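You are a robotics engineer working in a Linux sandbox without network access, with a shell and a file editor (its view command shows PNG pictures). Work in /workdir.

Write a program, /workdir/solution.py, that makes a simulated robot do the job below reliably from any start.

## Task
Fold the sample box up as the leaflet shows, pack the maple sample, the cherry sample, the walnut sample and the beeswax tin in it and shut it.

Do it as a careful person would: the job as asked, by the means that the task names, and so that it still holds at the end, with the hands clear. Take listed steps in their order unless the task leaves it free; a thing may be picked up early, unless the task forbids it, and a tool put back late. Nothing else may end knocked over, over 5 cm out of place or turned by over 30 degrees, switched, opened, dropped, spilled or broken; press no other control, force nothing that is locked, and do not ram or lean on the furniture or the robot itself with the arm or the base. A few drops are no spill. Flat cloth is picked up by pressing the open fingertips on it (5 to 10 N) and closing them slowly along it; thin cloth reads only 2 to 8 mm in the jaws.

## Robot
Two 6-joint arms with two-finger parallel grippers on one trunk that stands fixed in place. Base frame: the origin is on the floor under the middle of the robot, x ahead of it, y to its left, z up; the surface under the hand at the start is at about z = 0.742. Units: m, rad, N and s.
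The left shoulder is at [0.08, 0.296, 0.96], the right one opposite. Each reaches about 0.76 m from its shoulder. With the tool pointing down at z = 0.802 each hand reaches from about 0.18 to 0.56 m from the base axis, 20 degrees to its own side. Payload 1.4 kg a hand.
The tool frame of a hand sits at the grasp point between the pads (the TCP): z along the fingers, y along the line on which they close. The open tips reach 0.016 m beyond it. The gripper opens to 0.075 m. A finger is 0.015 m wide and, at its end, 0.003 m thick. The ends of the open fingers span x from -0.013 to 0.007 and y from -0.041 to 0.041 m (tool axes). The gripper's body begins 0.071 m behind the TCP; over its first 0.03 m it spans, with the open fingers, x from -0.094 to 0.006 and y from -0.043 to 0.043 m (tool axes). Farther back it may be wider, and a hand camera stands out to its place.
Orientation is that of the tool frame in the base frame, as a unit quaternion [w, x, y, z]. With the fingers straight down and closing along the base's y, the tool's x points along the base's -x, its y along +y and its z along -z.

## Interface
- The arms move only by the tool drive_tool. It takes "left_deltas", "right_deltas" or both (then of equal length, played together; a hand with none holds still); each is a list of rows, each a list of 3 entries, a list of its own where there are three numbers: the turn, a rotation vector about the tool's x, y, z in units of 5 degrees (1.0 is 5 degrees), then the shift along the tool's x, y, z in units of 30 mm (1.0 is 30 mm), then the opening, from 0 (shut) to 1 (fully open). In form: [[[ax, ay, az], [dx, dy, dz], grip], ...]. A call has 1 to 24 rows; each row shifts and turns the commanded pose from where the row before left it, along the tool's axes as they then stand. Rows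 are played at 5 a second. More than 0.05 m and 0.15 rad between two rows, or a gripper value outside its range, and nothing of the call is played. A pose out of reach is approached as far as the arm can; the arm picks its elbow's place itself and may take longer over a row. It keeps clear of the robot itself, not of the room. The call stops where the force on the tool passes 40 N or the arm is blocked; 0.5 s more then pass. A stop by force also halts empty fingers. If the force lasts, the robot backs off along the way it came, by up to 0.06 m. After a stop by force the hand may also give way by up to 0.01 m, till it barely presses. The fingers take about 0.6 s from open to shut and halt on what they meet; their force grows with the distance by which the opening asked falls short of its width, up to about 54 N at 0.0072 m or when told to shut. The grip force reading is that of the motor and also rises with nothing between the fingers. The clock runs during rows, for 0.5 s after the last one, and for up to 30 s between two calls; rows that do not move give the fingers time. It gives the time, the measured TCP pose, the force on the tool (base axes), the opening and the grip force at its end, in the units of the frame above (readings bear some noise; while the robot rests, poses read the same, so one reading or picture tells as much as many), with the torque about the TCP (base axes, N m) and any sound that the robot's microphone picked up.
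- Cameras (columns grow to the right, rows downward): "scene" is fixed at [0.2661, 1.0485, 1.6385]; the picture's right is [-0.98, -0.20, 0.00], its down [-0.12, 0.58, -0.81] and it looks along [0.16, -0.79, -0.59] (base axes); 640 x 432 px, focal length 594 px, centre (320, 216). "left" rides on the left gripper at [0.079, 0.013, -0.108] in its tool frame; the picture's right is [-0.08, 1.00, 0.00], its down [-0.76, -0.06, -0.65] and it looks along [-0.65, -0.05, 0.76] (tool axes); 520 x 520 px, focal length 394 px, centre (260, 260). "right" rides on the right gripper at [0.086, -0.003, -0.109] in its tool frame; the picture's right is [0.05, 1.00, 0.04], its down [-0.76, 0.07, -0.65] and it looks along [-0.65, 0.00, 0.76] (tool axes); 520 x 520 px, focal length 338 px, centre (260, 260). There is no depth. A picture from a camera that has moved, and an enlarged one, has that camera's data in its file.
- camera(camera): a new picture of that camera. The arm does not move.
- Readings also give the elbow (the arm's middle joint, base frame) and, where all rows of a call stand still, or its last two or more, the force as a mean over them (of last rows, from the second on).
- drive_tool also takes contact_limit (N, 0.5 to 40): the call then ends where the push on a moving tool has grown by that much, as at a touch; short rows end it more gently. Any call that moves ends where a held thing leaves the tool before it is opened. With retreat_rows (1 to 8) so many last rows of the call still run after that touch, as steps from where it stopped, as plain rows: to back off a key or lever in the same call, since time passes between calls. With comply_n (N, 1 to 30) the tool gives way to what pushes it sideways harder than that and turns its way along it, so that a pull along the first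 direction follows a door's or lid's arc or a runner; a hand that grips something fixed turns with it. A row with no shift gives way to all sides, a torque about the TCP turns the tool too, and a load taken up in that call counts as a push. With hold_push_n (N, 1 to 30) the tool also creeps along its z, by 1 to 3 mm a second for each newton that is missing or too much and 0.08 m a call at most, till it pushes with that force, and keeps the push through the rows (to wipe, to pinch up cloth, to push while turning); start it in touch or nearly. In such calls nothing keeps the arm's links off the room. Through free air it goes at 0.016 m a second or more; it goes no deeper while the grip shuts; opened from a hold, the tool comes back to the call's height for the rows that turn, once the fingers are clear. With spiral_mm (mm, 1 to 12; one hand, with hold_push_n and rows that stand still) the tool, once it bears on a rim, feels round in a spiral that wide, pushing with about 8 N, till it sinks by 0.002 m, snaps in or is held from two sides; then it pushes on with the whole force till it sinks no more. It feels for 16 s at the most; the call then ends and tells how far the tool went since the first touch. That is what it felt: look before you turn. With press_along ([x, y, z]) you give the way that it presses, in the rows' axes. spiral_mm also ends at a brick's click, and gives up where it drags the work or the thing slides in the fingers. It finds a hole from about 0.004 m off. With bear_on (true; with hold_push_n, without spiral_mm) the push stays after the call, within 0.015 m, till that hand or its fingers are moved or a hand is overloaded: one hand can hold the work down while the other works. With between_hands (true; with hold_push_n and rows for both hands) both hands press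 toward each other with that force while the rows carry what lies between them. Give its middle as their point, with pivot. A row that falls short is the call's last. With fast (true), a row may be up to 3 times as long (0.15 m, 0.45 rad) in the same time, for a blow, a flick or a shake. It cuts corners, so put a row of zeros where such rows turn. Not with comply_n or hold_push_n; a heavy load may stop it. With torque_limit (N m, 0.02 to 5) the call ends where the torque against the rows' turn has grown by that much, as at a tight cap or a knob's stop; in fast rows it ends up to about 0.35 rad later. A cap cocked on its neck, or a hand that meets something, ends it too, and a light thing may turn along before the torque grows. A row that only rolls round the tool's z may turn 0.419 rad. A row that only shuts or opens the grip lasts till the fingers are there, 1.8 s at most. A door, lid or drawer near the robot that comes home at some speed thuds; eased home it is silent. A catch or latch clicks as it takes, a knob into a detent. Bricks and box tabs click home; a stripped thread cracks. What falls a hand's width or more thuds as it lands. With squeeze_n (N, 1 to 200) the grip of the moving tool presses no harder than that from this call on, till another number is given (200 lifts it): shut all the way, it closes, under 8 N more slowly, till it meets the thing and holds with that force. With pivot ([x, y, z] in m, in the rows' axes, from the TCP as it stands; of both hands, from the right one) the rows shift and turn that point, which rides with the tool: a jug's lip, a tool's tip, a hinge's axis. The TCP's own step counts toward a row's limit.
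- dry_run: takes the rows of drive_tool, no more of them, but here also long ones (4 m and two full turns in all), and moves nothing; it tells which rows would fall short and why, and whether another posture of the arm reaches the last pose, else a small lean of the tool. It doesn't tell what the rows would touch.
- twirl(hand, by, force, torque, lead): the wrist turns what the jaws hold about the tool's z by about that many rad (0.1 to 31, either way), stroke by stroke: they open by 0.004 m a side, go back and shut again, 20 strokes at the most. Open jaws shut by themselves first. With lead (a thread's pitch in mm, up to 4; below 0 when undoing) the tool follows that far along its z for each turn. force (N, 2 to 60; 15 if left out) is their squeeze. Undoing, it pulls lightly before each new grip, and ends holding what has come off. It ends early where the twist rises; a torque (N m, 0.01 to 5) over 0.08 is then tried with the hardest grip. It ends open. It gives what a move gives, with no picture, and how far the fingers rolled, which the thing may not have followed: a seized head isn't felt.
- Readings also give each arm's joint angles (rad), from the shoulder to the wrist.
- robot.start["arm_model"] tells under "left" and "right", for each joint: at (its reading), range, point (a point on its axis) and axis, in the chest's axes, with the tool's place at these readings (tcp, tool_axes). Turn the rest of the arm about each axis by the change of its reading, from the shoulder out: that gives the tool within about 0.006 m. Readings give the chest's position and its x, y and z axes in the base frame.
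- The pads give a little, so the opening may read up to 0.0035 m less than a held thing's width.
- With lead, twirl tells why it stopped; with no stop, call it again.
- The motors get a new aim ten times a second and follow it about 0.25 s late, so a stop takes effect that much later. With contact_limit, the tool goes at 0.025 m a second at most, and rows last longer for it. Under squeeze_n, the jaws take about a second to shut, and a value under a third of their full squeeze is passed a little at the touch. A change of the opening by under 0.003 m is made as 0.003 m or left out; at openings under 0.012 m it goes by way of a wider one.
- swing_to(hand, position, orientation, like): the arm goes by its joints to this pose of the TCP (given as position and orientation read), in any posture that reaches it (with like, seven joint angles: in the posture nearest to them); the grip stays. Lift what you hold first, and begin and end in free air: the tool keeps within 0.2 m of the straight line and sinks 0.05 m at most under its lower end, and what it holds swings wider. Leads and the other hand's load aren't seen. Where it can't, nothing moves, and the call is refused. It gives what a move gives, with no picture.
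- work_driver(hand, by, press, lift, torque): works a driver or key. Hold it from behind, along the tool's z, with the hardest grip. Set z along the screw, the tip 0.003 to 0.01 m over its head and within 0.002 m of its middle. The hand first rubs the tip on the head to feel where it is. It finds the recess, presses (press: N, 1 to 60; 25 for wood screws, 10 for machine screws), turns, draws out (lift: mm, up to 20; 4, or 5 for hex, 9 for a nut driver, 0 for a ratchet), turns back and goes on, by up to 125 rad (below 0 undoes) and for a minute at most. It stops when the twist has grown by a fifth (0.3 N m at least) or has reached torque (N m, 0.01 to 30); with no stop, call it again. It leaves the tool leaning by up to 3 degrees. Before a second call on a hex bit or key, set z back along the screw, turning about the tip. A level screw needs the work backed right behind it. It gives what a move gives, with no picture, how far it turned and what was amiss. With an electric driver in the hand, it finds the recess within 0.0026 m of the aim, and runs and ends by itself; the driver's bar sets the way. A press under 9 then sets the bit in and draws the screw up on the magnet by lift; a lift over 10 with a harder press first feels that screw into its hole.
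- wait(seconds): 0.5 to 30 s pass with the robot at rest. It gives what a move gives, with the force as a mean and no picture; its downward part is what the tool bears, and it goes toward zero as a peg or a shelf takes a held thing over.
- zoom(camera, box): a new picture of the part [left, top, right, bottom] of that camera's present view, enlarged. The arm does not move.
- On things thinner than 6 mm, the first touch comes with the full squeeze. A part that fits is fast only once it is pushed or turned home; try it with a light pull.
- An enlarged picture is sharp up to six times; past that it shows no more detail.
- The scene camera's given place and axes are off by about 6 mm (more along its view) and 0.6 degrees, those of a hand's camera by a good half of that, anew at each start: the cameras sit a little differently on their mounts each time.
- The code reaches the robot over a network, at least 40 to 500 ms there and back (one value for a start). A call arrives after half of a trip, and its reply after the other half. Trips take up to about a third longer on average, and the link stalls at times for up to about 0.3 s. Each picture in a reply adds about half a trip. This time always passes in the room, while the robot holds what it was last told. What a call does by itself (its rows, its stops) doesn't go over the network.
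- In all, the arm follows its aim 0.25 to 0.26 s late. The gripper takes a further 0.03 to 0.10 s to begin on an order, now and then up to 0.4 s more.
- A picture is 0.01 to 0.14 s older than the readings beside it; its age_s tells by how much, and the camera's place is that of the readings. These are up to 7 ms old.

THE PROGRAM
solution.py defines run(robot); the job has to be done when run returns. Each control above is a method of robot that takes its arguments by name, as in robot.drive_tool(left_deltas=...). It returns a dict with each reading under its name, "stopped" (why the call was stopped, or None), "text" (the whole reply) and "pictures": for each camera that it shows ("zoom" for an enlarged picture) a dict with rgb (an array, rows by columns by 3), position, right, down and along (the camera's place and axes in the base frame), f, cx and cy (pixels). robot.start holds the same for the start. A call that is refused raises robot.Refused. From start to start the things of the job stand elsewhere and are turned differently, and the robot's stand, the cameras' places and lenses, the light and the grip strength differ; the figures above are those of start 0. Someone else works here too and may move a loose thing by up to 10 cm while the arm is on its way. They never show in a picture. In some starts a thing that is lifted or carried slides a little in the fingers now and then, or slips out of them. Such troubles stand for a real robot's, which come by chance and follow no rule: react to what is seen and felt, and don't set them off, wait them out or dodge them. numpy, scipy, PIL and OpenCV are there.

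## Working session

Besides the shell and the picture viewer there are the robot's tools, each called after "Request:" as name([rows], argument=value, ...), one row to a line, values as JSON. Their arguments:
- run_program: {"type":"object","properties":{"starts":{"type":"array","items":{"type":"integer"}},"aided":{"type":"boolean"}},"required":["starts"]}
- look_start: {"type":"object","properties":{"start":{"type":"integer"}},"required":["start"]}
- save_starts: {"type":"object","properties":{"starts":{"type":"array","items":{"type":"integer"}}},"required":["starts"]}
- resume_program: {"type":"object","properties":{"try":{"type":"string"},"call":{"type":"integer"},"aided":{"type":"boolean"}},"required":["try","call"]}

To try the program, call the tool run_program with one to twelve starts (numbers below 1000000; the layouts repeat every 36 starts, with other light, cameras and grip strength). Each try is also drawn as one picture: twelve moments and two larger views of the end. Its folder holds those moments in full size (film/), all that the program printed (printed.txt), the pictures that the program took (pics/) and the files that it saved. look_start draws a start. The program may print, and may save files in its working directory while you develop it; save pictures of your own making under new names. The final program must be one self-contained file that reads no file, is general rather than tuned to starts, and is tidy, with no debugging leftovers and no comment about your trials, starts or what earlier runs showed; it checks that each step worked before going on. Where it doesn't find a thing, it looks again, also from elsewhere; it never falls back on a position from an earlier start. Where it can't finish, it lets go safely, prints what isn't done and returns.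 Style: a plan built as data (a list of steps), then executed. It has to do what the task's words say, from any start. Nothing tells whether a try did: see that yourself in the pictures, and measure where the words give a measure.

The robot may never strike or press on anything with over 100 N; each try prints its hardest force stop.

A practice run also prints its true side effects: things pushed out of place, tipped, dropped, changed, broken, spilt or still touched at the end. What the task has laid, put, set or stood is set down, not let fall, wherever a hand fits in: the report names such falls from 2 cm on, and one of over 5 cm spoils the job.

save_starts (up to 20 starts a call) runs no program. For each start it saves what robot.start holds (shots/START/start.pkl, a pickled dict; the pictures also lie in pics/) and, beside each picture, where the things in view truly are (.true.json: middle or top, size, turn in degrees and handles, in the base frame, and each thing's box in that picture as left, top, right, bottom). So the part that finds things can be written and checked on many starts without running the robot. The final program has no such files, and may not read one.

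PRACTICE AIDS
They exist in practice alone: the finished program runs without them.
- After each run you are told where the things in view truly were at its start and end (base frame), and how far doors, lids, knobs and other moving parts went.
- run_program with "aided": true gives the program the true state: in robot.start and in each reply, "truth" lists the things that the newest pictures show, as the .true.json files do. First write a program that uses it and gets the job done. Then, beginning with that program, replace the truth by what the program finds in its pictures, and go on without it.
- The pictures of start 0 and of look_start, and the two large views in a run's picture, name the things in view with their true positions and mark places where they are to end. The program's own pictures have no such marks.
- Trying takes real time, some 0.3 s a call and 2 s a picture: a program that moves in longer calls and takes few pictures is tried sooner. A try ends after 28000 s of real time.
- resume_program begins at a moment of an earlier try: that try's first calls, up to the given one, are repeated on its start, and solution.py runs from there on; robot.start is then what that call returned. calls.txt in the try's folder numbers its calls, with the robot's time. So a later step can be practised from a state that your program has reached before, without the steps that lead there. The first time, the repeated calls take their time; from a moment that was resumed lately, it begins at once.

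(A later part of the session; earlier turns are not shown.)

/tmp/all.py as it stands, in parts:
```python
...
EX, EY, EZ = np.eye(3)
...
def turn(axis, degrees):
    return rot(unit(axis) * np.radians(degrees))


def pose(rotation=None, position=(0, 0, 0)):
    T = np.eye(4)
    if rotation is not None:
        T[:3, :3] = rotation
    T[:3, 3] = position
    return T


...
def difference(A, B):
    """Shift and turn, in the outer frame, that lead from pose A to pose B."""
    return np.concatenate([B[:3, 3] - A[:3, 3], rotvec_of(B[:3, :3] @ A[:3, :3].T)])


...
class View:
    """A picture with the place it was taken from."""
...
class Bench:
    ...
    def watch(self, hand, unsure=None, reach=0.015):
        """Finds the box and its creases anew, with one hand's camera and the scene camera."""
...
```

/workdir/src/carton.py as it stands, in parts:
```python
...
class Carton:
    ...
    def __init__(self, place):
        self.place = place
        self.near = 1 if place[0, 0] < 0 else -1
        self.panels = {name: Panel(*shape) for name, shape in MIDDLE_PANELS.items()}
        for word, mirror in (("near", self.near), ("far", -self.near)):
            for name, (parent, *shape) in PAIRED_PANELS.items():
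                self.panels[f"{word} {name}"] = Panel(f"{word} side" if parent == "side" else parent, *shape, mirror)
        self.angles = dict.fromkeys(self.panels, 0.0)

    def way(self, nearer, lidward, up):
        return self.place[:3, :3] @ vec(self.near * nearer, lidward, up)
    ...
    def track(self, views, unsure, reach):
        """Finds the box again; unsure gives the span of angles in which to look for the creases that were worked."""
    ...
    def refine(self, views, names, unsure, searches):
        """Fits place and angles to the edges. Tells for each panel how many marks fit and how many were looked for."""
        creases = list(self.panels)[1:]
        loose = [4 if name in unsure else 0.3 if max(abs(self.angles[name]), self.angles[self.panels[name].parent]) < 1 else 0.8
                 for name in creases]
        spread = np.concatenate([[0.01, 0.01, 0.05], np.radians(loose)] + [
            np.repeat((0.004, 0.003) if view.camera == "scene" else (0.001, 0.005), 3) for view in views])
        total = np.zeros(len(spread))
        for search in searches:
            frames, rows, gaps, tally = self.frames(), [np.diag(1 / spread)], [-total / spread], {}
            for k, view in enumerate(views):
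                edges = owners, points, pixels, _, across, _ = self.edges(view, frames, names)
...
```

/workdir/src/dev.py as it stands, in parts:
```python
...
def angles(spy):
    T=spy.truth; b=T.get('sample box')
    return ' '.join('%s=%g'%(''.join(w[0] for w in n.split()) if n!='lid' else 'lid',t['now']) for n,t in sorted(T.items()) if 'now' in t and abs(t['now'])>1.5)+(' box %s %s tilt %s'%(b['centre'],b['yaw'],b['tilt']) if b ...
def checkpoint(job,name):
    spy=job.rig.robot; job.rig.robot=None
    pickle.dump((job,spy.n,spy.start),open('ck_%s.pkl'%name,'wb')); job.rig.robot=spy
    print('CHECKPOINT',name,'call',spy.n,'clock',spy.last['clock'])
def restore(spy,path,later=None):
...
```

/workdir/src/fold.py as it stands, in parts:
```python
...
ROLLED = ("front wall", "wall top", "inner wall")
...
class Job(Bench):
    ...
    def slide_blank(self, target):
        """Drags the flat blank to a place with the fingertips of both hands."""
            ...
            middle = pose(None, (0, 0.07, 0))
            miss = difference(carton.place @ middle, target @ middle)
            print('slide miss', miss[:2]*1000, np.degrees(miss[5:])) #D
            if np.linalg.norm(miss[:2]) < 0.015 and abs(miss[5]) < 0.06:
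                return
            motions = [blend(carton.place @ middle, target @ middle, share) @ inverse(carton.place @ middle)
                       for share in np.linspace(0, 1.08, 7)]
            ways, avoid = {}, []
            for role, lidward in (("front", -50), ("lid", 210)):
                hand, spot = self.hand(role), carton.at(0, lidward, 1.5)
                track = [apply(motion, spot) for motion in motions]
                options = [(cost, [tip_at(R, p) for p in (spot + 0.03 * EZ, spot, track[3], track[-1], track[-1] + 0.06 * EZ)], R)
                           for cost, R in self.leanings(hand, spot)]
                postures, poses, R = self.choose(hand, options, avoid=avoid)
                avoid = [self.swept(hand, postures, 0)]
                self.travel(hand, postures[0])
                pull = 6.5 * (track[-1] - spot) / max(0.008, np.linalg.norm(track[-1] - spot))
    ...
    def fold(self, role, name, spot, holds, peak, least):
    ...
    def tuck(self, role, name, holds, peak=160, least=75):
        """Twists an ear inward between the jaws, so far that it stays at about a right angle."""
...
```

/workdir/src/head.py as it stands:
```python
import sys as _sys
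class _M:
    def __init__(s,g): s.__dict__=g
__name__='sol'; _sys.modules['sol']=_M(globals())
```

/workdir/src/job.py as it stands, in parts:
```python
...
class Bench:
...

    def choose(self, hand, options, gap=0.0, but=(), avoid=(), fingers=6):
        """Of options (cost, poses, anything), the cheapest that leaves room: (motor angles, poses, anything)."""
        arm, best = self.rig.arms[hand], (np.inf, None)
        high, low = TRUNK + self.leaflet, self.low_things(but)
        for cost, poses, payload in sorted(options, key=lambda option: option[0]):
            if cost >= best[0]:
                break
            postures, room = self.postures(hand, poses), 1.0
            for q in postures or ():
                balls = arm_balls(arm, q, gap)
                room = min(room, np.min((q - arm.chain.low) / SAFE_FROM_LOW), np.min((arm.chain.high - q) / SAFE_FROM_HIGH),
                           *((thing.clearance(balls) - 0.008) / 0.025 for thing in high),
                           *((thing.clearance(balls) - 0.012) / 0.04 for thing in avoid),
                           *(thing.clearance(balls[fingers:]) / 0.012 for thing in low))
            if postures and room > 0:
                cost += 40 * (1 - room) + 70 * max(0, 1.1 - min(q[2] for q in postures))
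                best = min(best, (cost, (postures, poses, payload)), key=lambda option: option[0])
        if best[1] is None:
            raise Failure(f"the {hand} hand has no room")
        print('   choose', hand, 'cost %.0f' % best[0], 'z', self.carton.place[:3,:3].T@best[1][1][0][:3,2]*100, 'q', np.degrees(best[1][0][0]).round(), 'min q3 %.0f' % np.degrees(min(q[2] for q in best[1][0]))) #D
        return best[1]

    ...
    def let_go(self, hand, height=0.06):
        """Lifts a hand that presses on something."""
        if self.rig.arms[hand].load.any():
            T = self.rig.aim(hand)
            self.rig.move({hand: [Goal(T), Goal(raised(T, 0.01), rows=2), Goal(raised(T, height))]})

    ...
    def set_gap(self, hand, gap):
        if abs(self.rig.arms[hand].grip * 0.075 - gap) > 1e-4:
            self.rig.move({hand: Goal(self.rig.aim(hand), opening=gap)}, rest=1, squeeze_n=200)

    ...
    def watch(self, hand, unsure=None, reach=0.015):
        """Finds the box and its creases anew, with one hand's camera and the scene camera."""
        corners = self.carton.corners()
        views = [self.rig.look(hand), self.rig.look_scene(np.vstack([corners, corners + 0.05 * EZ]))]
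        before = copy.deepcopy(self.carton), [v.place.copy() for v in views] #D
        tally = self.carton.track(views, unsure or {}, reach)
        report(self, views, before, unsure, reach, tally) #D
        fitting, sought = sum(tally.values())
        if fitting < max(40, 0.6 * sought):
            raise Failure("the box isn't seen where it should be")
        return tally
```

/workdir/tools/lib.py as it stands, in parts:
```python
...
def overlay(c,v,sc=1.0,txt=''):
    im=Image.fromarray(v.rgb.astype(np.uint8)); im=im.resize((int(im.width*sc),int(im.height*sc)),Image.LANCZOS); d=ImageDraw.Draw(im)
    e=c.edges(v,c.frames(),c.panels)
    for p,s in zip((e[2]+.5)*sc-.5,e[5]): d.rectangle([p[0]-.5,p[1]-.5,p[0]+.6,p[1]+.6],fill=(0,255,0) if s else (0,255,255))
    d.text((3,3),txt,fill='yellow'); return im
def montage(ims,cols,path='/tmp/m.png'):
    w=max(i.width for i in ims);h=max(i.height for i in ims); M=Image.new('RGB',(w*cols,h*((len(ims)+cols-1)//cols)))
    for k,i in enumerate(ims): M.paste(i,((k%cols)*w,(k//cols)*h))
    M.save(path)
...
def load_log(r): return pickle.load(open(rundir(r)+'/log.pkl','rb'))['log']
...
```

```bash
cd /workdir && cat src/survey.py src/dev.py exp/a1.py exp/a5.py; cat tools/lib.py
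```

```text
    # ------------------------------------------------------------ learning the arms' errors

    def survey_postures(self, hand, blank, count):
        """Postures, as unlike each other and the earlier ones as may be, from which a hand sees much of the blank."""
        arm, random = self.rig.arms[hand], np.random.default_rng(1)
        points, other = apply(blank, outline_samples()[0]), Balls(self.rig.balls(other_hand(hand)))
        view = View(self.rig.robot.start["pictures"][hand], hand)
        view.hidden = hand_outline(view, arm.mount, 0)
        found = []
        for _ in range(12000):
            q = random.uniform((-0.5, -0.2, 0.35, -0.2, 0.7, -1.9), (1.4, 1.45, 2.4, 1.5, 2.4, 1.9))
            T = arm.chain.forward(q)
            if not 0.08 < T[2, 3] - self.table < 0.18 or np.linalg.norm(T[:2, 3] - points.mean(axis=0)[:2]) > 0.28:
                continue
            seen = points[view.shows(view.pixels(points, T @ arm.mount))]
            if len(seen) > 170 and np.linalg.svd(seen - seen.mean(axis=0), compute_uv=False)[1] > 0.07 * len(seen) ** 0.5:
                balls = arm_balls(arm, q, 0)
                if (min(thing.clearance(balls) for thing in TRUNK) > 0.01
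                        and min(thing.clearance(balls) for thing in self.leaflet + self.low_things()[:1] + [other]) > 0.06):
                    found.append(q)
        earlier = [arm.aim] + [view.joints for view, *_ in self.survey.sightings if view.camera == hand]
        rest, order = [], [arm.aim]
        for _ in range(min(count, len(found))):
            rest.append(found[np.argmax(cdist(found, earlier + rest, w=vec(3, 3, 2, 2, 3, 0.5)).min(axis=1))])
        while rest:
            order.append(rest.pop(np.argmin(cdist(rest, order[-1:]))))
        print('candidates', len(found)) #D
        return order[1:]

    def sight(self, view):
        """Adds a picture of the flat blank to the survey."""
        blank = self.survey.blanks[-1]
        heading = np.degrees(np.arctan2(blank[1, 0], blank[0, 0]))
        guess, _ = match_blank([view], blank[2, 3], apply(blank, (0, 0.07, 0)), 0.06, heading + np.arange(-10, 11, 2))
        found = fit_blank(view, guess)
        if found:
            d = difference(blank, view.place @ found[0]); print(view.camera[0], (d[:3]*1000).round(), np.degrees(d[3:]), end='; ') #D
            self.survey.add(view, found)
            self.survey.solve()
            self.table = self.survey.blanks[-1][2, 3] - CARD / 2
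        else: print('no fit', view.camera) #D
        return bool(found)

    def tour(self, hand, count):
        for q in self.survey_postures(hand, self.survey.blanks[-1], count):
            self.travel(hand, q, [Block(np.eye(4), (0.1, -2, 0), (2, 2, self.table + 0.035))])
            self.sight(self.rig.look(hand))
        self.park(hand)

    def calibrate(self):
        rig = self.rig
        views = [rig.scene] + [View(rig.robot.start["pictures"][hand], hand) for hand in HANDS]
        blank, _ = match_blank(views, self.table, (0.45, 0), 0.3, range(0, 360, 4))
        self.survey = Survey(rig, blank)
        for hand in HANDS:
            self.park(hand)
        self.sight(rig.look_scene(apply(blank, outline_samples()[0] * 1.15)))
        for hand in HANDS:
            arm = rig.arms[hand]
            place = apply(self.survey.blanks[-1], (0, 0.05, 0.085))
            way = unit((place - arm.chain.points[0]) * (1, 1, 0))
            q, miss = arm.solve(pose(tool_axes(-EZ, -way), place - way * 0.07), vec(0.6, 0.5, 1.4, 1, 1.57, 0))
            self.travel(hand, q)
            rig.move({hand: Goal(rig.aim(hand), opening=0.075)}, rest=2)
            opened = rig.look(hand)
            rig.move({hand: Goal(rig.aim(hand), opening=0.0)}, rest=2)
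            shut = rig.look(hand)
            tips = find_fingertips(opened, shut, arm.mount)
            self.survey.fingertips[hand] = (opened, opened.gap - shut.gap, tips)
            self.sight(shut)
            self.tour(hand, 7)
        self.carton = Carton(self.survey.blanks[-1])

    def recalibrate(self):
        self.survey.blanks.append(self.carton.place)
        for hand in HANDS:
            self.park(hand)
        self.sight(self.rig.look_scene(self.carton.corners()))
        for hand in HANDS:
            self.tour(hand, 7)
        self.carton.place = self.survey.blanks[-1]


import copy, pickle, time, os, traceback
np.set_printoptions(precision=1,suppress=True,linewidth=200)
class Spy:
    """Logs every call."""
    def __init__(s,robot):
        s.robot=robot; s.start=robot.start; s.Refused=robot.Refused; s.log=[]; s.n=0; s.tag=''; s.last=robot.start; s.truth={}; s.job=None
    def __getattr__(s,name):
        f=getattr(s.robot,name)
        def call(**kw):
            s.n+=1
            r=f(**kw)
            if 'clock' in r:
                if r.get('truth'): s.truth={t['name'].replace('sample box ',''):t for t in r['truth']}
                s.last=r; s.log.append(dict(kind='move',n=s.n,tag=s.tag,grip={h:a.grip for h,a in s.job.rig.arms.items()} if s.job else None,load={h:a.load for h,a in s.job.rig.arms.items()} if s.job else None,sent={h:a.sent.copy() for h,a in s.job.rig.arms.items()} if s.job else None,aim={h:a.aim.copy() for h,a in s.job.rig.arms.items()} if s.job else None,r={k:v for k,v in r.items() if k not in('pictures','truth')}))
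                extra=[l for l in r['text'].split('\n') if not l.startswith(('left_','right_','clock','chest','left joints','right joints','stops so far'))]
                if extra: print('   [%d]'%s.n,' | '.join(extra)[:300])
            for k,p in (r.get('pictures') or {}).items():
                if r.get('truth'): s.truth={t['name'].replace('sample box ',''):t for t in r['truth']}
                s.log.append(dict(kind='pic',n=s.n,cam=kw.get('camera',k),tag=s.tag,pic=p,truth=s.truth,r={k:v for k,v in s.last.items() if k not in('pictures','truth')}))
            return r
        return call
def angles(spy):
    T=spy.truth; b=T.get('sample box')
    return ' '.join('%s=%g'%(''.join(w[0] for w in n.split()) if n!='lid' else 'lid',t['now']) for n,t in sorted(T.items()) if 'now' in t and abs(t['now'])>1.5)+(' box %s %s tilt %s'%(b['centre'],b['yaw'],b['tilt']) if b else '')
def checkpoint(job,name):
    spy=job.rig.robot; job.rig.robot=None
    pickle.dump((job,spy.n,spy.start),open('ck_%s.pkl'%name,'wb')); job.rig.robot=spy
    print('CHECKPOINT',name,'call',spy.n,'clock',spy.last['clock'])
def restore(spy,path,later=None):
    import glob
    job,n,start=pickle.load(open(glob.glob('/workdir/runs/'+path.replace('/','*/ck_')+'.pkl')[0],'rb'))
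    job.rig.robot=spy; job.rig.reply=spy.start if 'clock' in spy.start else job.rig.reply; spy.last=job.rig.reply; spy.start=start; spy.n=n; spy.job=job
    if later:
        r,n=later.split(':'); spy.n=int(n); e=[e for e in pickle.load(open(glob.glob('/workdir/runs/'+r+'*/log.pkl')[0],'rb'))['log'] if e['kind']=='move' and e['n']<=int(n)][-1]
        job.rig.reply=spy.last=e['r']
        for h,a in job.rig.arms.items(): a.sent=e['sent'][h]; a.aim=e['aim'][h]; a.grip=e.get('grip',{}).get(h,min(1,e['r'][h+'_finger_gap']/.075)); a.load=e.get('load',{}).get(h,np.zeros(6))
    return job
def run(robot):
    spy=Spy(robot)
    try: main(spy)
    except Exception: traceback.print_exc(file=_sys.stdout)
    finally:
        pickle.dump(dict(start=spy.start,log=spy.log),open('log.pkl','wb'))
        print(' '*2400)


def tname(c,n):
    n=n.replace('near','right' if c.near>0 else 'left').replace('far','left' if c.near>0 else 'right')
    return n.replace('wing','lid wing').replace('flap','lid flap')
def short(n): return ''.join(w[0] for w in n.split()) if ' ' in n and 'wing' not in n else n.replace('ear ','').replace('ar ','')
def report(job,views,before,unsure,reach,tally):
    spy=job.rig.robot; c=job.carton; T={}
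    for e in [e for e in spy.log if e['kind']=='pic'][-len(views):]: T.update(e['truth'])
    spy.log.append(dict(kind='watch',n=spy.n,before=before,after=copy.deepcopy(c),places=[v.place for v in views],hidden=[np.packbits(v.hidden) for v in views],unsure=unsure,reach=reach,truth=T))
    out=[]
    for n,a in c.angles.items():
        t=T.get(tname(c,n),{}).get('now')
        if n in (unsure or {}) or (t is not None and abs(t-a)>3): out.append('%s=%.0f(%s)[%d/%d]'%(short(n),a,t,*tally[n]))
    d=difference(before[0].place,c.place); b=T.get('sample box')
    print('  [%d] watch'%spy.n,' '.join(out),'fit %d/%d'%tuple(sum(tally.values())),'moved',(d[:2]*1000).round(),'%.1f'%np.degrees(d[5]),*(('err',((c.place[:3,3]-b['centre'])*1000).round(),'tilt',b['tilt']) if b else ()))
def peek(job,cam='scene',tag=''):
    spy=job.rig.robot; spy.tag=tag
    if cam=='scene': c=job.carton.corners(); job.rig.look_scene(np.vstack([c,c+0.05*EZ]))
    else: spy.camera(camera=cam)
    spy.tag=''; print(f'  [{spy.n}] {tag}:',angles(spy))
def mm(job,p): return (apply(inverse(job.carton.place),p)*1000*(job.carton.near,1,1)).round(1)
def dirn(job,f): return (job.carton.place[:3,:3].T@f*(job.carton.near,1,1)).round(1)
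def s1(job,h,tip=None,tag=''):
    rig=job.rig; tip=TIP if tip is None else tip
    print('   ',tag,h[0],'aim',mm(job,apply(rig.aim(h),tip)),'is',mm(job,apply(rig.tool(h),tip)),'F',dirn(job,rig.reply[h+'_force']),'push',dirn(job,rig.push(h,tip)),'g%.1f'%(rig.gap(h)*1000))
def true_angle(job,n): return job.rig.robot.truth.get(tname(job.carton,n),{}).get('now')
def main(spy):
    job=spy.job=Job(spy); job.calibrate(); checkpoint(job,'cal')
    job.slide_blank(pose(turn(EZ,180),(0.40,0.07,job.carton.place[2,3]))); checkpoint(job,'slid')
    job.recalibrate(); checkpoint(job,'ready')
    job.fold('front','near side',(0,-30),[(0,40),(-40,60),(0,110)],145); checkpoint(job,'ns')
    job.fold('front','far side',(0,-40),[(0,40),(20,60),(0,110)],145); checkpoint(job,'fs')
def main(spy):
    job=restore(spy,'058/flap'); c=job.carton; rig=job.rig
    c.angles['far wing']=6
    job.fold('lid','far wing',(0,235),[(0,160),(40,160),(60,150)],177,70); checkpoint(job,'fw')
    job.let_go('left'); job.set_gap('right',0)
    job.slide_blank(pose(turn(EZ,180),(0.385,-0.03,job.carton.place[2,3]))); checkpoint(job,'slid')
    job.tuck('lid','far back ear',[(0,-40),(40,-40)]); checkpoint(job,'fbe')
    job.tuck('lid','near back ear',[(0,-40),(-40,-40)]); checkpoint(job,'nbe')
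import pickle,glob,json,time,sys
_name=__name__; exec(open('/workdir/src/head.py').read())
_src=''.join(open(f'/workdir/src/{_f}').read() for _f in open('/workdir/src/ORDER').read().split()); open('/tmp/all.py','w').write(_src); exec(compile(_src,'/tmp/all.py','exec'))
sys.modules['sol']=sys.modules['__main__']
np.set_printoptions(precision=2,suppress=True,linewidth=200)
def truth_of(s):
    T={}
    for c in ['scene','left','right']:
        for t in json.load(open(f'/workdir/shots/{s}/pics/000_{c}.true.json'))['things']: T[t['name']]=t
    return T
class Fake:
    def __init__(s,start): s.start=start
def start_of(s): return pickle.load(open(f'/workdir/shots/{s}/start.pkl','rb'))
class Kinematic:
    """Stand-in robot: perfect tracking, no pictures."""
    Refused=RuntimeError
    def __init__(s,start,last=None):
        s.start=start; s.r=dict(last or start); s.ch={h:Chain(start,h) for h in HANDS}; s.T={h:read_pose(s.r,h) for h in HANDS}; s.q={h:read_joints(s.r,h) for h in HANDS}; s.trace=[]
    def drive_tool(s,**kw):
        r=dict(s.r); n=0
        for h in HANDS:
            for a,d,g in kw.get(h+'_deltas',[]):
                a=np.radians(5)*np.array(a); d=0.03*np.array(d); assert np.linalg.norm(a)<=0.15 and np.linalg.norm(d)<=0.05,(a,d)
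                s.T[h]=s.T[h]@pose(rot(a),d); s.q[h],e=s.ch[h].solve(s.T[h],s.q[h]); r[h+'_finger_gap']=g*0.075
                n=len(kw[h+'_deltas'])
            r[h+'_position']=s.T[h][:3,3]; r[h+'_orientation']=np.roll(Rotation.from_matrix(s.T[h][:3,:3]).as_quat(),1); r[h+'_joint angles']=np.insert(s.q[h],2,0); r[h+'_mean force']=[0,0,0]
        r['clock']+=n*0.2+0.8; s.r=r; return r
from PIL import Image, ImageDraw
def tname(c,n):
    n=n.replace('near','right' if c.near>0 else 'left').replace('far','left' if c.near>0 else 'right')
    return n.replace('wing','lid wing').replace('flap','lid flap')
def overlay(c,v,sc=1.0,txt=''):
    im=Image.fromarray(v.rgb.astype(np.uint8)); im=im.resize((int(im.width*sc),int(im.height*sc)),Image.LANCZOS); d=ImageDraw.Draw(im)
    e=c.edges(v,c.frames(),c.panels)
    for p,s in zip((e[2]+.5)*sc-.5,e[5]): d.rectangle([p[0]-.5,p[1]-.5,p[0]+.6,p[1]+.6],fill=(0,255,0) if s else (0,255,255))
    d.text((3,3),txt,fill='yellow'); return im
def montage(ims,cols,path='/tmp/m.png'):
    w=max(i.width for i in ims);h=max(i.height for i in ims); M=Image.new('RGB',(w*cols,h*((len(ims)+cols-1)//cols)))
    for k,i in enumerate(ims): M.paste(i,((k%cols)*w,(k//cols)*h))
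    M.save(path)
import copy
def rundir(r): return sorted(glob.glob('/workdir/runs/%s*'%('' if r=='last' else r)),key=lambda p:int(p.split('/')[-1].split('_')[0]))[-1]
def load_log(r): return pickle.load(open(rundir(r)+'/log.pkl','rb'))['log']
def load_job(p): r,n=p.split('/'); j,n,st=pickle.load(open(rundir(r)+'/ck_%s.pkl'%n,'rb')); j.rig.robot=Fake(st); return j
def mm(job,p): return (apply(inverse(job.carton.place),p)*1000*(job.carton.near,1,1)).round(1)
def dirn(job,f): return (job.carton.place[:3,:3].T@f*(job.carton.near,1,1)).round(1)
```

View /workdir/start0/pics/000_scene.png

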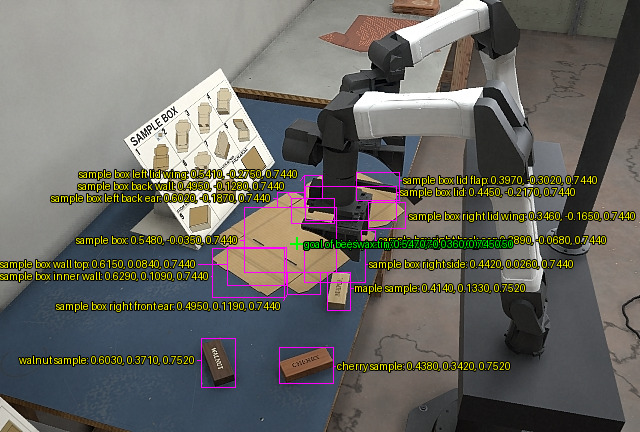

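```bash
cd /workdir && ls runs/059_start12 runs/059_start12/film && ls pics | head -30; cat runs/059_start12/printed.txt | cut -c1-200 | head -40
```

```text
runs/059_start12:
calls.txt
ck_fw.pkl
film
film.png
log.pkl
pics
printed.txt
solution.py

runs/059_start12/film:
00_809s.png
01_853s.png
02_902s.png
03_902s.png
04_954s.png
05_1007s.png
06_1064s.png
07_1121s.png
08_1182s.png
09_1182s.png
10_1247s.png
11_1247s.png
   choose right cost 13 z [  0.  -17.4 -98.5] q [ 18.  56.  58.  64.  80. -75.] min q3 57
   choose left cost 48 z [ -3.4  49.9 -86.6] q [ 40.  45. 100.  16.  68.  80.] min q3 99
  [436] watch  fit 477/694 moved [ 0. -3.] 0.2 err [2. 0. 0.] tilt 0
    down r aim [-82.  235.    2.4] is [-82.9 234.7   1.1] F [-5.2 -1.4 11.8] push [ -0.2  -0.2 -11.7] g61.8
     pry 0.0429 [-87.2 235.1  -2.4] 0.0385 8.7 [46.9]
  [444] watch fwing=18(19.6)[74/76] fit 493/718 moved [ 0. -0.] -0.0 err [3. 0. 0.] tilt 0
    60 r aim [-114.9  235.    23.4] is [-118.9  237.8   20.4] F [-10.4  -0.9  -2.3] push [ 4.  -0.2  1.8] g43.3
     r aim [-63.1 235.    3.9] is [-52.9 239.2   2.3] F [-2.3  0.8 22.9] push [  0.4  -0.1 -23. ] g35.2
  [453] peak: iw=86.7 lbe=-40.1 llw=172 ls=90.1 lf=99.6 rbe=-35.9 rlw=99.7 rs=90.1 box [0.402, 0.064, 0.736] -177.0 tilt 0
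  [457] watch fwing=99(99.5)[60/84] fit 468/729 moved [ 2. -1.] -0.9 err [3. 0. 0.] tilt 0
CHECKPOINT fw call 457 clock 1234.2
slide miss [-22.6 -94.1] [-2.5]
   choose left cost 2 z [   0.    0. -100.] q [ 32.  46.  86.  52.  89. -43.] min q3 64
Traceback (most recent call last):
  File "solution.py", line 1536, in run
    try: main(spy)
         ~~~~^^^^^
  File "solution.py", line 1573, in main
    job.slide_blank(pose(turn(EZ,180),(0.385,-0.03,job.carton.place[2,3]))); checkpoint(job,'slid')
    ~~~~~~~~~~~~~~~^^^^^^^^^^^^^^^^^^^^^^^^^^^^^^^^^^^^^^^^^^^^^^^^^^^^^^^^
  File "solution.py", line 1268, in slide_blank
    postures, poses, R = self.choose(hand, options, avoid=avoid)
                         ~~~~~~~~~~~^^^^^^^^^^^^^^^^^^^^^^^^^^^^
  File "solution.py", line 1031, in choose
    raise Failure(f"the {hand} hand has no room")
sol.Failure: the right hand has no room
                                                                                                                                                                                                        
```

View /workdir/runs/059_start12/film/11_1247s.png

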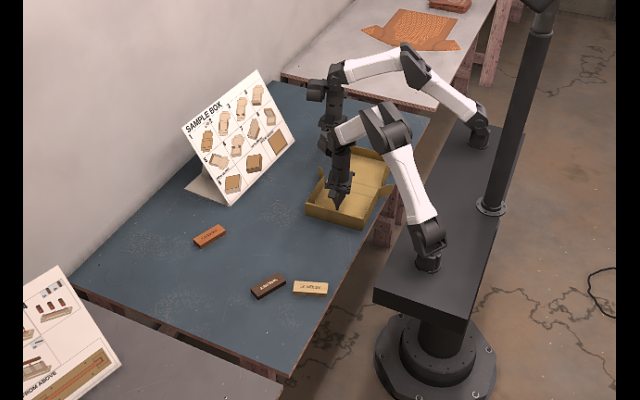

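```bash
cd /workdir && python3 - <<'E'
import json
for t in json.load(open('shots/12/pics/000_scene.true.json'))['things']: print(t)
E
ls runs/*/pics | head -5; ls runs | head -8
```

```text
{'name': 'sample box', 'centre': [0.47, 0.077, 0.736], 'size': [0.193, 0.163, 0.003], 'yaw': -169.0, 'tilt': 0, 'foot_top_z': [0.734, 0.737], 'box': [285, 198, 358, 243]}
{'name': 'maple sample', 'centre': [0.347, 0.424, 0.743], 'size': [0.096, 0.038, 0.018], 'yaw': 20.0, 'tilt': 0, 'foot_top_z': [0.734, 0.752], 'box': [291, 303, 329, 321]}
{'name': 'sample box inside', 'top': [0.47, 0.075, 0.737], 'size': [0.166, 0.126], 'yaw': -169.0}
{'name': 'cherry sample', 'centre': [0.718, 0.369, 0.743], 'size': [0.096, 0.038, 0.018], 'yaw': -112.0, 'tilt': 0, 'foot_top_z': [0.734, 0.752], 'box': [183, 242, 219, 269]}
{'name': 'walnut sample', 'centre': [0.46, 0.465, 0.743], 'size': [0.096, 0.038, 0.018], 'yaw': 63.0, 'tilt': 0, 'foot_top_z': [0.734, 0.752], 'box': [245, 294, 284, 324]}
{'name': 'beeswax tin', 'centre': [0.41, -0.308, 0.743], 'size': [0.049, 0.049, 0.018], 'yaw': -160.0, 'tilt': 0, 'foot_top_z': [0.734, 0.752], 'box': [377, 150, 392, 162]}
{'name': 'sample box right front ear', 'centre': [0.33, 0.159, 0.736], 'handles': [[0.33, 0.182, 0.736]], 'moves': 'turns', 'axis': [0.98, 0.19, 0.0], 'pivot': [0.335, 0.13, 0.736], 'now': -0.0, 'shut_open': [90.0, 0.0], 'box': [345, 242, 365, 259]}
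{'name': 'sample box right back ear', 'centre': [0.37, -0.051, 0.736], 'handles': [[0.379, -0.072, 0.736]], 'moves': 'turns', 'axis': [-0.98, -0.19, 0.0], 'pivot': [0.364, -0.023, 0.736], 'now': 0.0, 'shut_open': [90.0, 0.0], 'box': [360, 197, 376, 211]}
{'name': 'sample box right side', 'centre': [0.35, 0.054, 0.736], 'moves': 'turns', 'axis': [-0.19, 0.98, 0.0], 'pivot': [0.375, 0.058, 0.736], 'now': 0.0, 'shut_open': [90.0, 0.0], 'box': [348, 208, 374, 245]}
{'name': 'sample box inner wall', 'centre': [0.439, 0.238, 0.736], 'handles': [[0.436, 0.255, 0.736]], 'moves': 'turns', 'axis': [0.98, 0.19, 0.0], 'pivot': [0.444, 0.213, 0.736], 'now': -0.0, 'shut_open': [90.0, 0.0], 'box': [277, 245, 343, 269]}
{'name': 'sample box wall top', 'centre': [0.444, 0.21, 0.736], 'moves': 'turns', 'axis': [0.98, 0.19, 0.0], 'pivot': [0.445, 0.207, 0.736], 'now': -0.0, 'shut_open': [90.0, 0.0], 'box': [281, 244, 343, 256]}
{'name': 'sample box front wall', 'centre': [0.45, 0.182, 0.736], 'moves': 'turns', 'axis': [0.98, 0.19, 0.0], 'pivot': [0.455, 0.157, 0.736], 'now': -0.0, 'shut_open': [90.0, 0.0], 'box': [280, 232, 348, 256]}
{'name': 'sample box right lid wing', 'centre': [0.4, -0.153, 0.736], 'handles': [[0.388, -0.168, 0.736]], 'moves': 'turns', 'axis': [-0.19, 0.98, 0.0], 'pivot': [0.419, -0.146, 0.736], 'now': 0.0, 'shut_open': [90.0, 0.0], 'box': [365, 175, 379, 196]}
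{'name': 'sample box back wall', 'centre': [0.49, -0.029, 0.736], 'moves': 'turns', 'axis': [-0.98, -0.19, 0.0], 'pivot': [0.485, -0.004, 0.736], 'now': -0.0, 'shut_open': [90.0, 0.0], 'box': [300, 188, 360, 208]}
{'name': 'sample box lid', 'centre': [0.509, -0.129, 0.736], 'moves': 'turns', 'axis': [-0.98, -0.19, 0.0], 'pivot': [0.495, -0.054, 0.736], 'now': 0.0, 'shut_open': [90.0, 0.0], 'box': [305, 161, 337, 192]}
{'name': 'sample box left front ear', 'centre': [0.57, 0.205, 0.736], 'handles': [[0.555, 0.225, 0.736]], 'moves': 'turns', 'axis': [0.98, 0.19, 0.0], 'pivot': [0.576, 0.176, 0.736], 'now': -0.0, 'shut_open': [90.0, 0.0], 'box': [266, 229, 284, 245]}
runs/003_start2/pics:
000_left.json
000_left.png
000_right.json
000_right.png
003_start2
004_start2
005_start2
006_start2
007_start2
008_start2
009_start2
010_start2
```

```bash
cd /workdir && python3 - <<'E'
s=open('src/fold.py').read()
s=s.replace('''for role, lidward in (("front", -50), ("lid", 210)):''','''for role, lidward in (("front", -20), ("lid", 200)):''')
s=s.replace('''postures, poses, R = self.choose(hand, options, avoid=avoid)
                avoid = [self.swept''','''postures, poses, R = self.choose(hand, options, avoid=avoid, still=2)
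                avoid = [self.swept''')
open('src/fold.py','w').write(s)
s=open('src/job.py').read()
s=s.replace('''avoid=(), fingers=6):''','''avoid=(), fingers=6, still=99):''')
s=s.replace('''            for q in postures or ():
                balls''','''            for k, q in enumerate(postures or ()):
                balls''')
s=s.replace('''/ 0.012 for thing in low))''','''/ 0.012 for thing in (low if k < still else low[:1])))''')
open('src/job.py','w').write(s)
E
cat > exp/a5.py <<'E'
def main(spy):
    job=restore(spy,'059/fw'); c=job.carton; rig=job.rig
    job.let_go('left'); job.set_gap('right',0)
    job.slide_blank(pose(turn(EZ,180),(0.385,-0.02,job.carton.place[2,3]))); checkpoint(job,'slid')
    job.tuck('lid','far back ear',[(0,-30),(40,-30)]); checkpoint(job,'fbe')
    job.tuck('lid','near back ear',[(0,-30),(-40,-30)]); checkpoint(job,'nbe')
E
./mk a5
```

```text
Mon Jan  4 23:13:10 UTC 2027
```

Request:
resume_program(try="059_start12", call=457, aided=true)

```text
start 12: the program ran to its end; ended at 1271 s after 14 calls; force stops 0; side effects: none; picture: runs/060_start12/film.png
truly, at the start (base frame, m): sample box middle [0.47, 0.077, 0.736], turned -169.0 degrees; maple sample middle [0.347, 0.424, 0.743], turned 20.0 degrees; sample box inside top [0.47, 0.075, 0.737], turned -169.0 degrees; cherry sample middle [0.718, 0.369, 0.743], turned -112.0 degrees; walnut sample middle [0.46, 0.465, 0.743], turned 63.0 degrees; beeswax tin middle [0.41, -0.308, 0.743], turned -160.0 degrees; sample box right front ear middle [0.33, 0.159, 0.736], turned to -0.0 degrees (shut 90.0, open 0.0); sample box right back ear middle [0.37, -0.051, 0.736], turned to 0.0 degrees (shut 90.0, open 0.0); sample box right side middle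 [0.35, 0.054, 0.736], turned to 0.0 degrees (shut 90.0, open 0.0); sample box inner wall middle [0.439, 0.238, 0.736], turned to -0.0 degrees (shut 90.0, open 0.0); sample box wall top middle [0.444, 0.21, 0.736], turned to -0.0 degrees (shut 90.0, open 0.0); sample box front wall middle [0.45, 0.182, 0.736], turned to -0.0 degrees (shut 90.0, open 0.0); sample box right lid wing middle [0.4, -0.153, 0.736], turned to 0.0 degrees (shut 90.0, open 0.0); sample box back wall middle [0.49, -0.029, 0.736], turned to -0.0 degrees (shut 90.0, open 0.0); sample box lid middle [0.509, -0.129, 0.736], turned to 0.0 degrees (shut 90.0, open 0.0); sample box left front ear middle [0.57, 0.205, 0.736], turned to -0.0 degrees (shut 90.0, open 0.0)
truly, at the end (base frame, m): sample box middle [0.385, -0.009, 0.736], turned -180.0 degrees; maple sample middle [0.347, 0.424, 0.743], turned 20.0 degrees; sample box inside top [0.385, -0.011, 0.737], turned -180.0 degrees; cherry sample middle [0.718, 0.369, 0.743], turned -112.0 degrees; walnut sample middle [0.46, 0.465, 0.743], turned 63.0 degrees; beeswax tin middle [0.409, -0.319, 0.743], turned -154.0 degrees; sample box right side middle [0.289, -0.01, 0.761], turned to 90.1 degrees (shut 90.0, open 0.0); sample box wall top middle [0.385, 0.069, 0.787], turned to 92.5 degrees (shut 90.0, open 0.0); sample box inner wall middle [0.385, 0.065, 0.761], turned to 86.7 degrees (shut 90.0, open 0.0); sample box front wall middle [0.385, 0.072, 0.761], turned to 89.5 degrees (shut 90.0, open 0.0); sample box right back ear middle [0.273, -0.112, 0.761], turned to -35.9 degrees (shut 90.0, open 0.0); sample box left side middle [0.482, -0.009, 0.761], turned to 90.1 degrees (shut 90.0, open 0.0); sample box back wall middle [0.386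, -0.117, 0.736], turned to -0.0 degrees (shut 90.0, open 0.0); sample box left back ear middle [0.501, -0.109, 0.761], turned to -40.1 degrees (shut 90.0, open 0.0); sample box right lid wing middle [0.298, -0.223, 0.755], turned to 99.7 degrees (shut 90.0, open 0.0); sample box lid middle [0.387, -0.219, 0.736], turned to 0.0 degrees (shut 90.0, open 0.0)
truly, parts that move: sample box right front ear turns from 90 (shut) to 0 (open) degrees: -0 at the start, -0 to -0 on the way, -0 at the end; sample box right back ear turns from 90 (shut) to 0 (open) degrees: 0 at the start, -35.9 to 0 on the way, -35.9 at the end; sample box right side turns from 90 (shut) to 0 (open) degrees: 0 at the start, 0 to 90.1 on the way, 90.1 at the end; sample box inner wall turns from 90 (shut) to 0 (open) degrees: -0 at the start, -0 to 86.7 on the way, 86.7 at the end; sample box wall top turns from 90 (shut) to 0 (open) degrees: -0 at the start, -0 to 92.5 on the way, 92.5 at the end; sample box front wall turns from 90 (shut) to 0 (open) degrees: -0 at the start, -0 to 89.5 on the way, 89.5 at the end; sample box right lid wing turns from 90 (shut) to 0 (open) degrees: 0 at the start, 0 to 99.8 on the way, 99.7 at the end; sample box back wall turns from 90 (shut) to 0 (open) degrees: -0 at the start, -0.1 to -0 on the way, -0 at the end
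ailure("the box isn't seen where it should be")
sol.Failure: the box isn't seen where it should be
```

```bash
cd /workdir && ./out 60
```

```text
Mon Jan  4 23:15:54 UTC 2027
/workdir/runs/060_start12
slide miss [-22.6 -84.1] [-2.5]
   choose left cost 2 z [   0.    0. -100.] q [27. 50. 80. 55. 89. 39.] min q3 63
   choose right cost 8 z [-10.6 -13.8 -98.5] q [ 18.  37. 103.  32.  84.  39.] min q3 103
    lags [array([  0.3, -11.5,   0. ]), array([-0.7,  6. ,  0. ])]
    lags [array([  0. , -10.4,   0. ]), array([-0.7,  7. ,  0. ])]
    lags [array([ 0.4, -9.4,  0. ]), array([-0.4,  5.5,  0. ])]
   choose left cost 14 z [   0.    0. -100.] q [46. 42. 65. 77. 89.  3.] min q3 65
  [471] watch fw=86(89.5)[95/132] wt=83(92.5)[67/141] fit 508/850 moved [5. 6.] 0.3 err [ 5. -5.  0.] tilt 0
Traceback (most recent call last):
  File "solution.py", line 1536, in run
    try: main(spy)
         ~~~~^^^^^
  File "solution.py", line 1571, in main
    job.slide_blank(pose(turn(EZ,180),(0.385,-0.02,job.carton.place[2,3]))); checkpoint(job,'slid')
    ~~~~~~~~~~~~~~~^^^^^^^^^^^^^^^^^^^^^^^^^^^^^^^^^^^^^^^^^^^^^^^^^^^^^^^^
  File "solution.py", line 1286, in slide_blank
    self.watch(self.hand("front"), reach=0.045)
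    ~~~~~~~~~~^^^^^^^^^^^^^^^^^^^^^^^^^^^^^^^^^
  File "solution.py", line 1104, in watch
    raise Failure("the box isn't seen where it should be")
sol.Failure: the box isn't seen where it should be
```

```bash
cd /workdir && cat > tools/watch.py <<'E'
# python3 tools/watch.py RUN N[,N..] : overlay of the tracked model on the pictures of a watch
exec(open('/workdir/tools/lib.py').read())
def watches(r):
    L=load_log(r); out=[]
    for i,e in enumerate(L):
        if e['kind']=='watch':
            pics=[p for p in L[:i] if p['kind']=='pic'][-len(e['places']):]
            out.append((e,pics))
    return out
def views_of(e,pics,before=True):
    vs=[]
    for p,pl,h in zip(pics,e['before'][1] if before else e['places'],e['hidden']):
        v=View(p['pic'],p['cam'],pl.copy()); v.hidden=np.unpackbits(h)[:v.hidden.size].reshape(v.hidden.shape); vs.append(v)
    return vs
if _name=='__main__' and len(sys.argv)>2 and sys.argv[0].endswith('watch.py'):
    ims=[]
    for e,pics in watches(sys.argv[1]):
        if str(e['n']) in sys.argv[2].split(','):
            ims+=[overlay(e['after'],v,620/v.size[0],str(e['n'])) for v in views_of(e,pics,False)]
    montage(ims,2)
E
python3 tools/watch.py 060 471
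```

```text
(no output)
```

View /tmp/m.png

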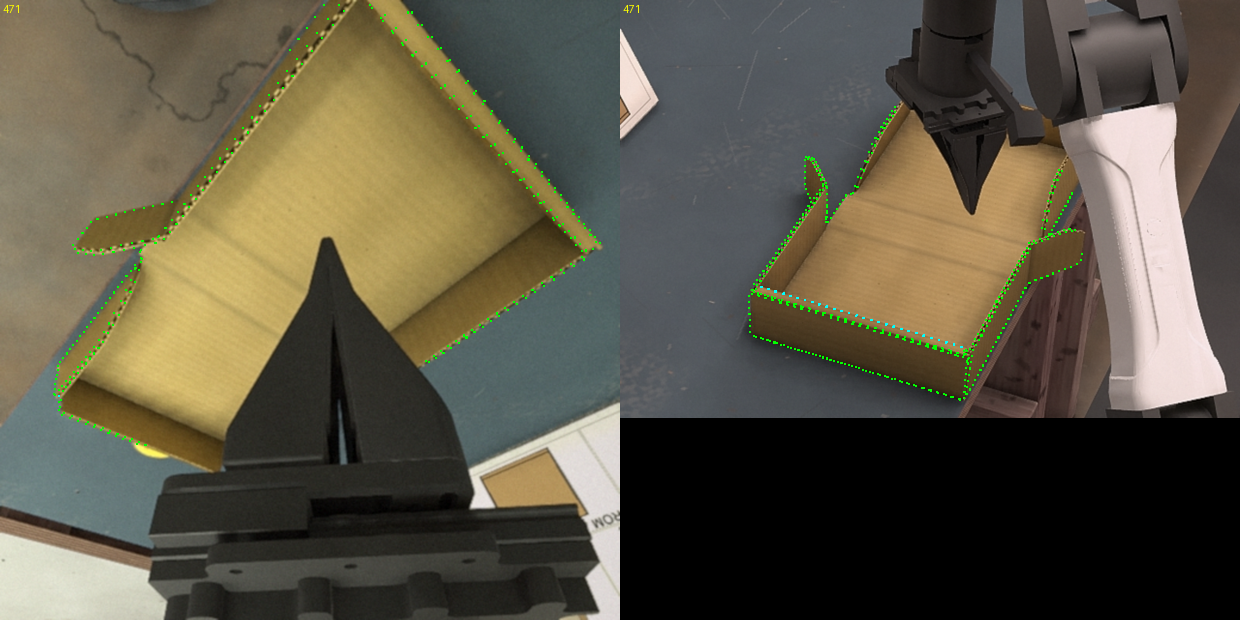

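```bash
cd /workdir && python3 - <<'E'
s=open('src/carton.py').read()
s=s.replace('''        self.angles = dict.fromkeys(self.panels, 0.0)
''','''        self.angles = dict.fromkeys(self.panels, 0.0)
        self.locked = set()
''')
s=s.replace('''        loose = [4 if name in unsure else 0.3 if''','''        loose = [4 if name in unsure else 0.001 if name in self.locked else 0.3 if''')
open('src/carton.py','w').write(s)
E
cat > /tmp/t.py <<'E'
exec(open('/workdir/tools/watch.py').read())
e,pics=watches('060')[-1]
c=copy.deepcopy(e['before'][0]); print({k:round(v) for k,v in c.angles.items()})
c.locked={*ROLLED,'near side','far side','near front ear','far front ear'}
for n in c.locked: c.angles[n]=90
vs=views_of(e,pics); t=c.track(vs,{},0.045); print(sum(t.values()), (c.place[:3,3]-e['truth']['sample box']['centre'])*1000, {k:v.astype(int).tolist() for k,v in t.items()})
print([difference(a,v.place)*1000 for a,v in zip(e['before'][1],vs)])
montage([overlay(c,v,620/v.size[0]) for v in vs],2)
E
python3 /tmp/t.py
```

```text
{'base': 0, 'front wall': 86, 'wall top': 84, 'inner wall': 89, 'back wall': 0, 'lid': 0, 'flap': 99, 'near side': 88, 'near front ear': 90, 'near back ear': -35, 'near wing': 98, 'far side': 90, 'far front ear': 90, 'far back ear': -40, 'far wing': 99}
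[519. 893.] [0.42 0.8  0.16] {'base': [17, 29], 'front wall': [78, 133], 'wall top': [106, 192], 'inner wall': [5, 57], 'back wall': [11, 11], 'lid': [2, 4], 'flap': [22, 27], 'near side': [86, 135], 'near front ear': [0, 0], 'near back ear': [22, 59], 'near wing': [60, 94], 'far side': [62, 92], 'far front ear': [0, 0], 'far back ear': [27, 34], 'far wing': [21, 26]}
[array([-0.1 ,  0.45,  0.43,  3.06, 10.44, -0.91]), array([ 2.49, -7.12, 21.61, 10.61,  7.42,  0.69])]
```

View /tmp/m.png

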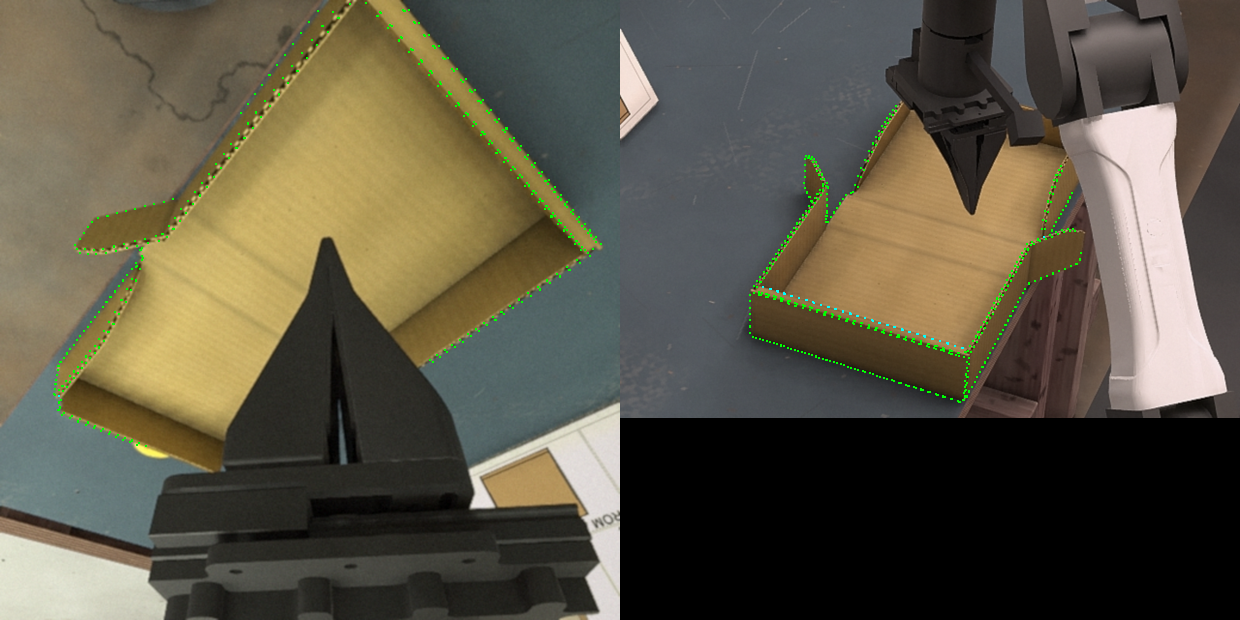

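```bash
cd /workdir && sed -i 's/if fitting < max(40, 0.6 \* sought)/if fitting < max(40, 0.45 * sought)/' src/job.py && cat > exp/a5.py <<'E'
def main(spy):
    job=restore(spy,'059/fw','060:469'); c=job.carton; rig=job.rig
    c.locked={*ROLLED,'near side','far side','near front ear','far front ear'}
    for n in c.locked: c.angles[n]=90
    c.place=pose(turn(EZ,180),(0.385,-0.01,job.carton.place[2,3])); job.watch('left'); checkpoint(job,'slid')
    job.tuck('lid','far back ear',[(0,-30),(40,-30)]); checkpoint(job,'fbe')
    job.tuck('lid','near back ear',[(0,-30),(-40,-30)]); checkpoint(job,'nbe')
E
./mk a5; tail -4 runs/060_start12/calls.txt | cut -c1-150
```

```text
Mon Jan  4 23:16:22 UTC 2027
468 1266.5 s drive_tool
469 1269.9 s drive_tool
470 1270.3 s camera
471 1271.0 s zoom
```

Request:
resume_program(try="060_start12", call=469, aided=true)

```text
start 12: the program ran to its end; ended at 1272 s after 2 calls; force stops 0; side effects: none; picture: runs/061_start12/film.png
truly, at the start (base frame, m): sample box middle [0.47, 0.077, 0.736], turned -169.0 degrees; maple sample middle [0.347, 0.424, 0.743], turned 20.0 degrees; sample box inside top [0.47, 0.075, 0.737], turned -169.0 degrees; cherry sample middle [0.718, 0.369, 0.743], turned -112.0 degrees; walnut sample middle [0.46, 0.465, 0.743], turned 63.0 degrees; beeswax tin middle [0.41, -0.308, 0.743], turned -160.0 degrees; sample box right front ear middle [0.33, 0.159, 0.736], turned to -0.0 degrees (shut 90.0, open 0.0); sample box right back ear middle [0.37, -0.051, 0.736], turned to 0.0 degrees (shut 90.0, open 0.0); sample box right side middle [0.35, 0.054, 0.736], turned to 0.0 degrees (shut 90.0, open 0.0); sample box inner wall middle [0.439, 0.238, 0.736], turned to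 -0.0 degrees (shut 90.0, open 0.0); sample box wall top middle [0.444, 0.21, 0.736], turned to -0.0 degrees (shut 90.0, open 0.0); sample box front wall middle [0.45, 0.182, 0.736], turned to -0.0 degrees (shut 90.0, open 0.0); sample box right lid wing middle [0.4, -0.153, 0.736], turned to 0.0 degrees (shut 90.0, open 0.0); sample box back wall middle [0.49, -0.029, 0.736], turned to -0.0 degrees (shut 90.0, open 0.0); sample box lid middle [0.509, -0.129, 0.736], turned to 0.0 degrees (shut 90.0, open 0.0); sample box left front ear middle [0.57, 0.205, 0.736], turned to -0.0 degrees (shut 90.0, open 0.0)
truly, at the end (base frame, m): sample box middle [0.385, -0.009, 0.736], turned -180.0 degrees; maple sample middle [0.347, 0.424, 0.743], turned 20.0 degrees; sample box inside top [0.385, -0.011, 0.737], turned -180.0 degrees; cherry sample middle [0.718, 0.369, 0.743], turned -112.0 degrees; walnut sample middle [0.46, 0.465, 0.743], turned 63.0 degrees; beeswax tin middle [0.409, -0.319, 0.743], turned -154.0 degrees; sample box right side middle [0.289, -0.01, 0.761], turned to 90.1 degrees (shut 90.0, open 0.0); sample box wall top middle [0.385, 0.069, 0.787], turned to 92.5 degrees (shut 90.0, open 0.0); sample box inner wall middle [0.385, 0.065, 0.761], turned to 86.7 degrees (shut 90.0, open 0.0); sample box front wall middle [0.385, 0.072, 0.761], turned to 89.5 degrees (shut 90.0, open 0.0); sample box right back ear middle [0.273, -0.112, 0.761], turned to -35.9 degrees (shut 90.0, open 0.0); sample box left side middle [0.482, -0.009, 0.761], turned to 90.1 degrees (shut 90.0, open 0.0); sample box back wall middle [0.386, -0.117, 0.736], turned to -0.0 degrees (shut 90.0, open 0.0); sample box left back ear middle [0.501, -0.109, 0.761], turned to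 -40.1 degrees (shut 90.0, open 0.0); sample box right lid wing middle [0.298, -0.223, 0.755], turned to 99.7 degrees (shut 90.0, open 0.0); sample box lid middle [0.387, -0.219, 0.736], turned to 0.0 degrees (shut 90.0, open 0.0)
truly, parts that move: sample box right front ear turns from 90 (shut) to 0 (open) degrees: -0 at the start, -0 to -0 on the way, -0 at the end; sample box right back ear turns from 90 (shut) to 0 (open) degrees: 0 at the start, -35.9 to 0 on the way, -35.9 at the end; sample box right side turns from 90 (shut) to 0 (open) degrees: 0 at the start, 0 to 90.1 on the way, 90.1 at the end; sample box inner wall turns from 90 (shut) to 0 (open) degrees: -0 at the start, -0 to 86.7 on the way, 86.7 at the end; sample box wall top turns from 90 (shut) to 0 (open) degrees: -0 at the start, -0 to 92.5 on the way, 92.5 at the end; sample box front wall turns from 90 (shut) to 0 (open) degrees: -0 at the start, -0 to 89.5 on the way, 89.5 at the end; sample box right lid wing turns from 90 (shut) to 0 (open) degrees: 0 at the start, 0 to 99.7 on the way, 99.7 at the end; sample box back wall turns from 90 (shut) to 0 (open) degrees: -0 at the start, -0.1 to -0 on the way, -0 at the end
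in choose
    raise Failure(f"the {hand} hand has no room")
sol.Failure: the left hand has no room
```

```bash
cd /workdir && ./out 60
```

```text
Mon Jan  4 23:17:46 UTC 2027
/workdir/runs/061_start12
  [471] watch iw=90(86.7)[6/57] fit 504/897 moved [-0.  1.] 0.1 err [-0. -0.  0.] tilt 0
CHECKPOINT slid call 471 clock 1269.9
   choose right cost 5 z [ -3.4 -25.9 -96.5] q [ 21.  49.  69.  55.  76. -68.] min q3 66
Traceback (most recent call last):
  File "solution.py", line 1537, in run
    try: main(spy)
         ~~~~^^^^^
  File "solution.py", line 1574, in main
    job.tuck('lid','far back ear',[(0,-30),(40,-30)]); checkpoint(job,'fbe')
    ~~~~~~~~^^^^^^^^^^^^^^^^^^^^^^^^^^^^^^^^^^^^^^^^^
  File "solution.py", line 1400, in tuck
    self.hold(other_hand(hand), [carton.at(*spot, 1.5) for spot in holds], [self.swept(hand, postures, 0.026)])
    ~~~~~~~~~^^^^^^^^^^^^^^^^^^^^^^^^^^^^^^^^^^^^^^^^^^^^^^^^^^^^^^^^^^^^^^^^^^^^^^^^^^^^^^^^^^^^^^^^^^^^^^^^^^
  File "solution.py", line 1053, in hold
    postures, (above, T, _), _ = self.choose(hand, options, avoid=avoid)
                                 ~~~~~~~~~~~^^^^^^^^^^^^^^^^^^^^^^^^^^^^
  File "solution.py", line 1032, in choose
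    raise Failure(f"the {hand} hand has no room")
sol.Failure: the left hand has no room
```

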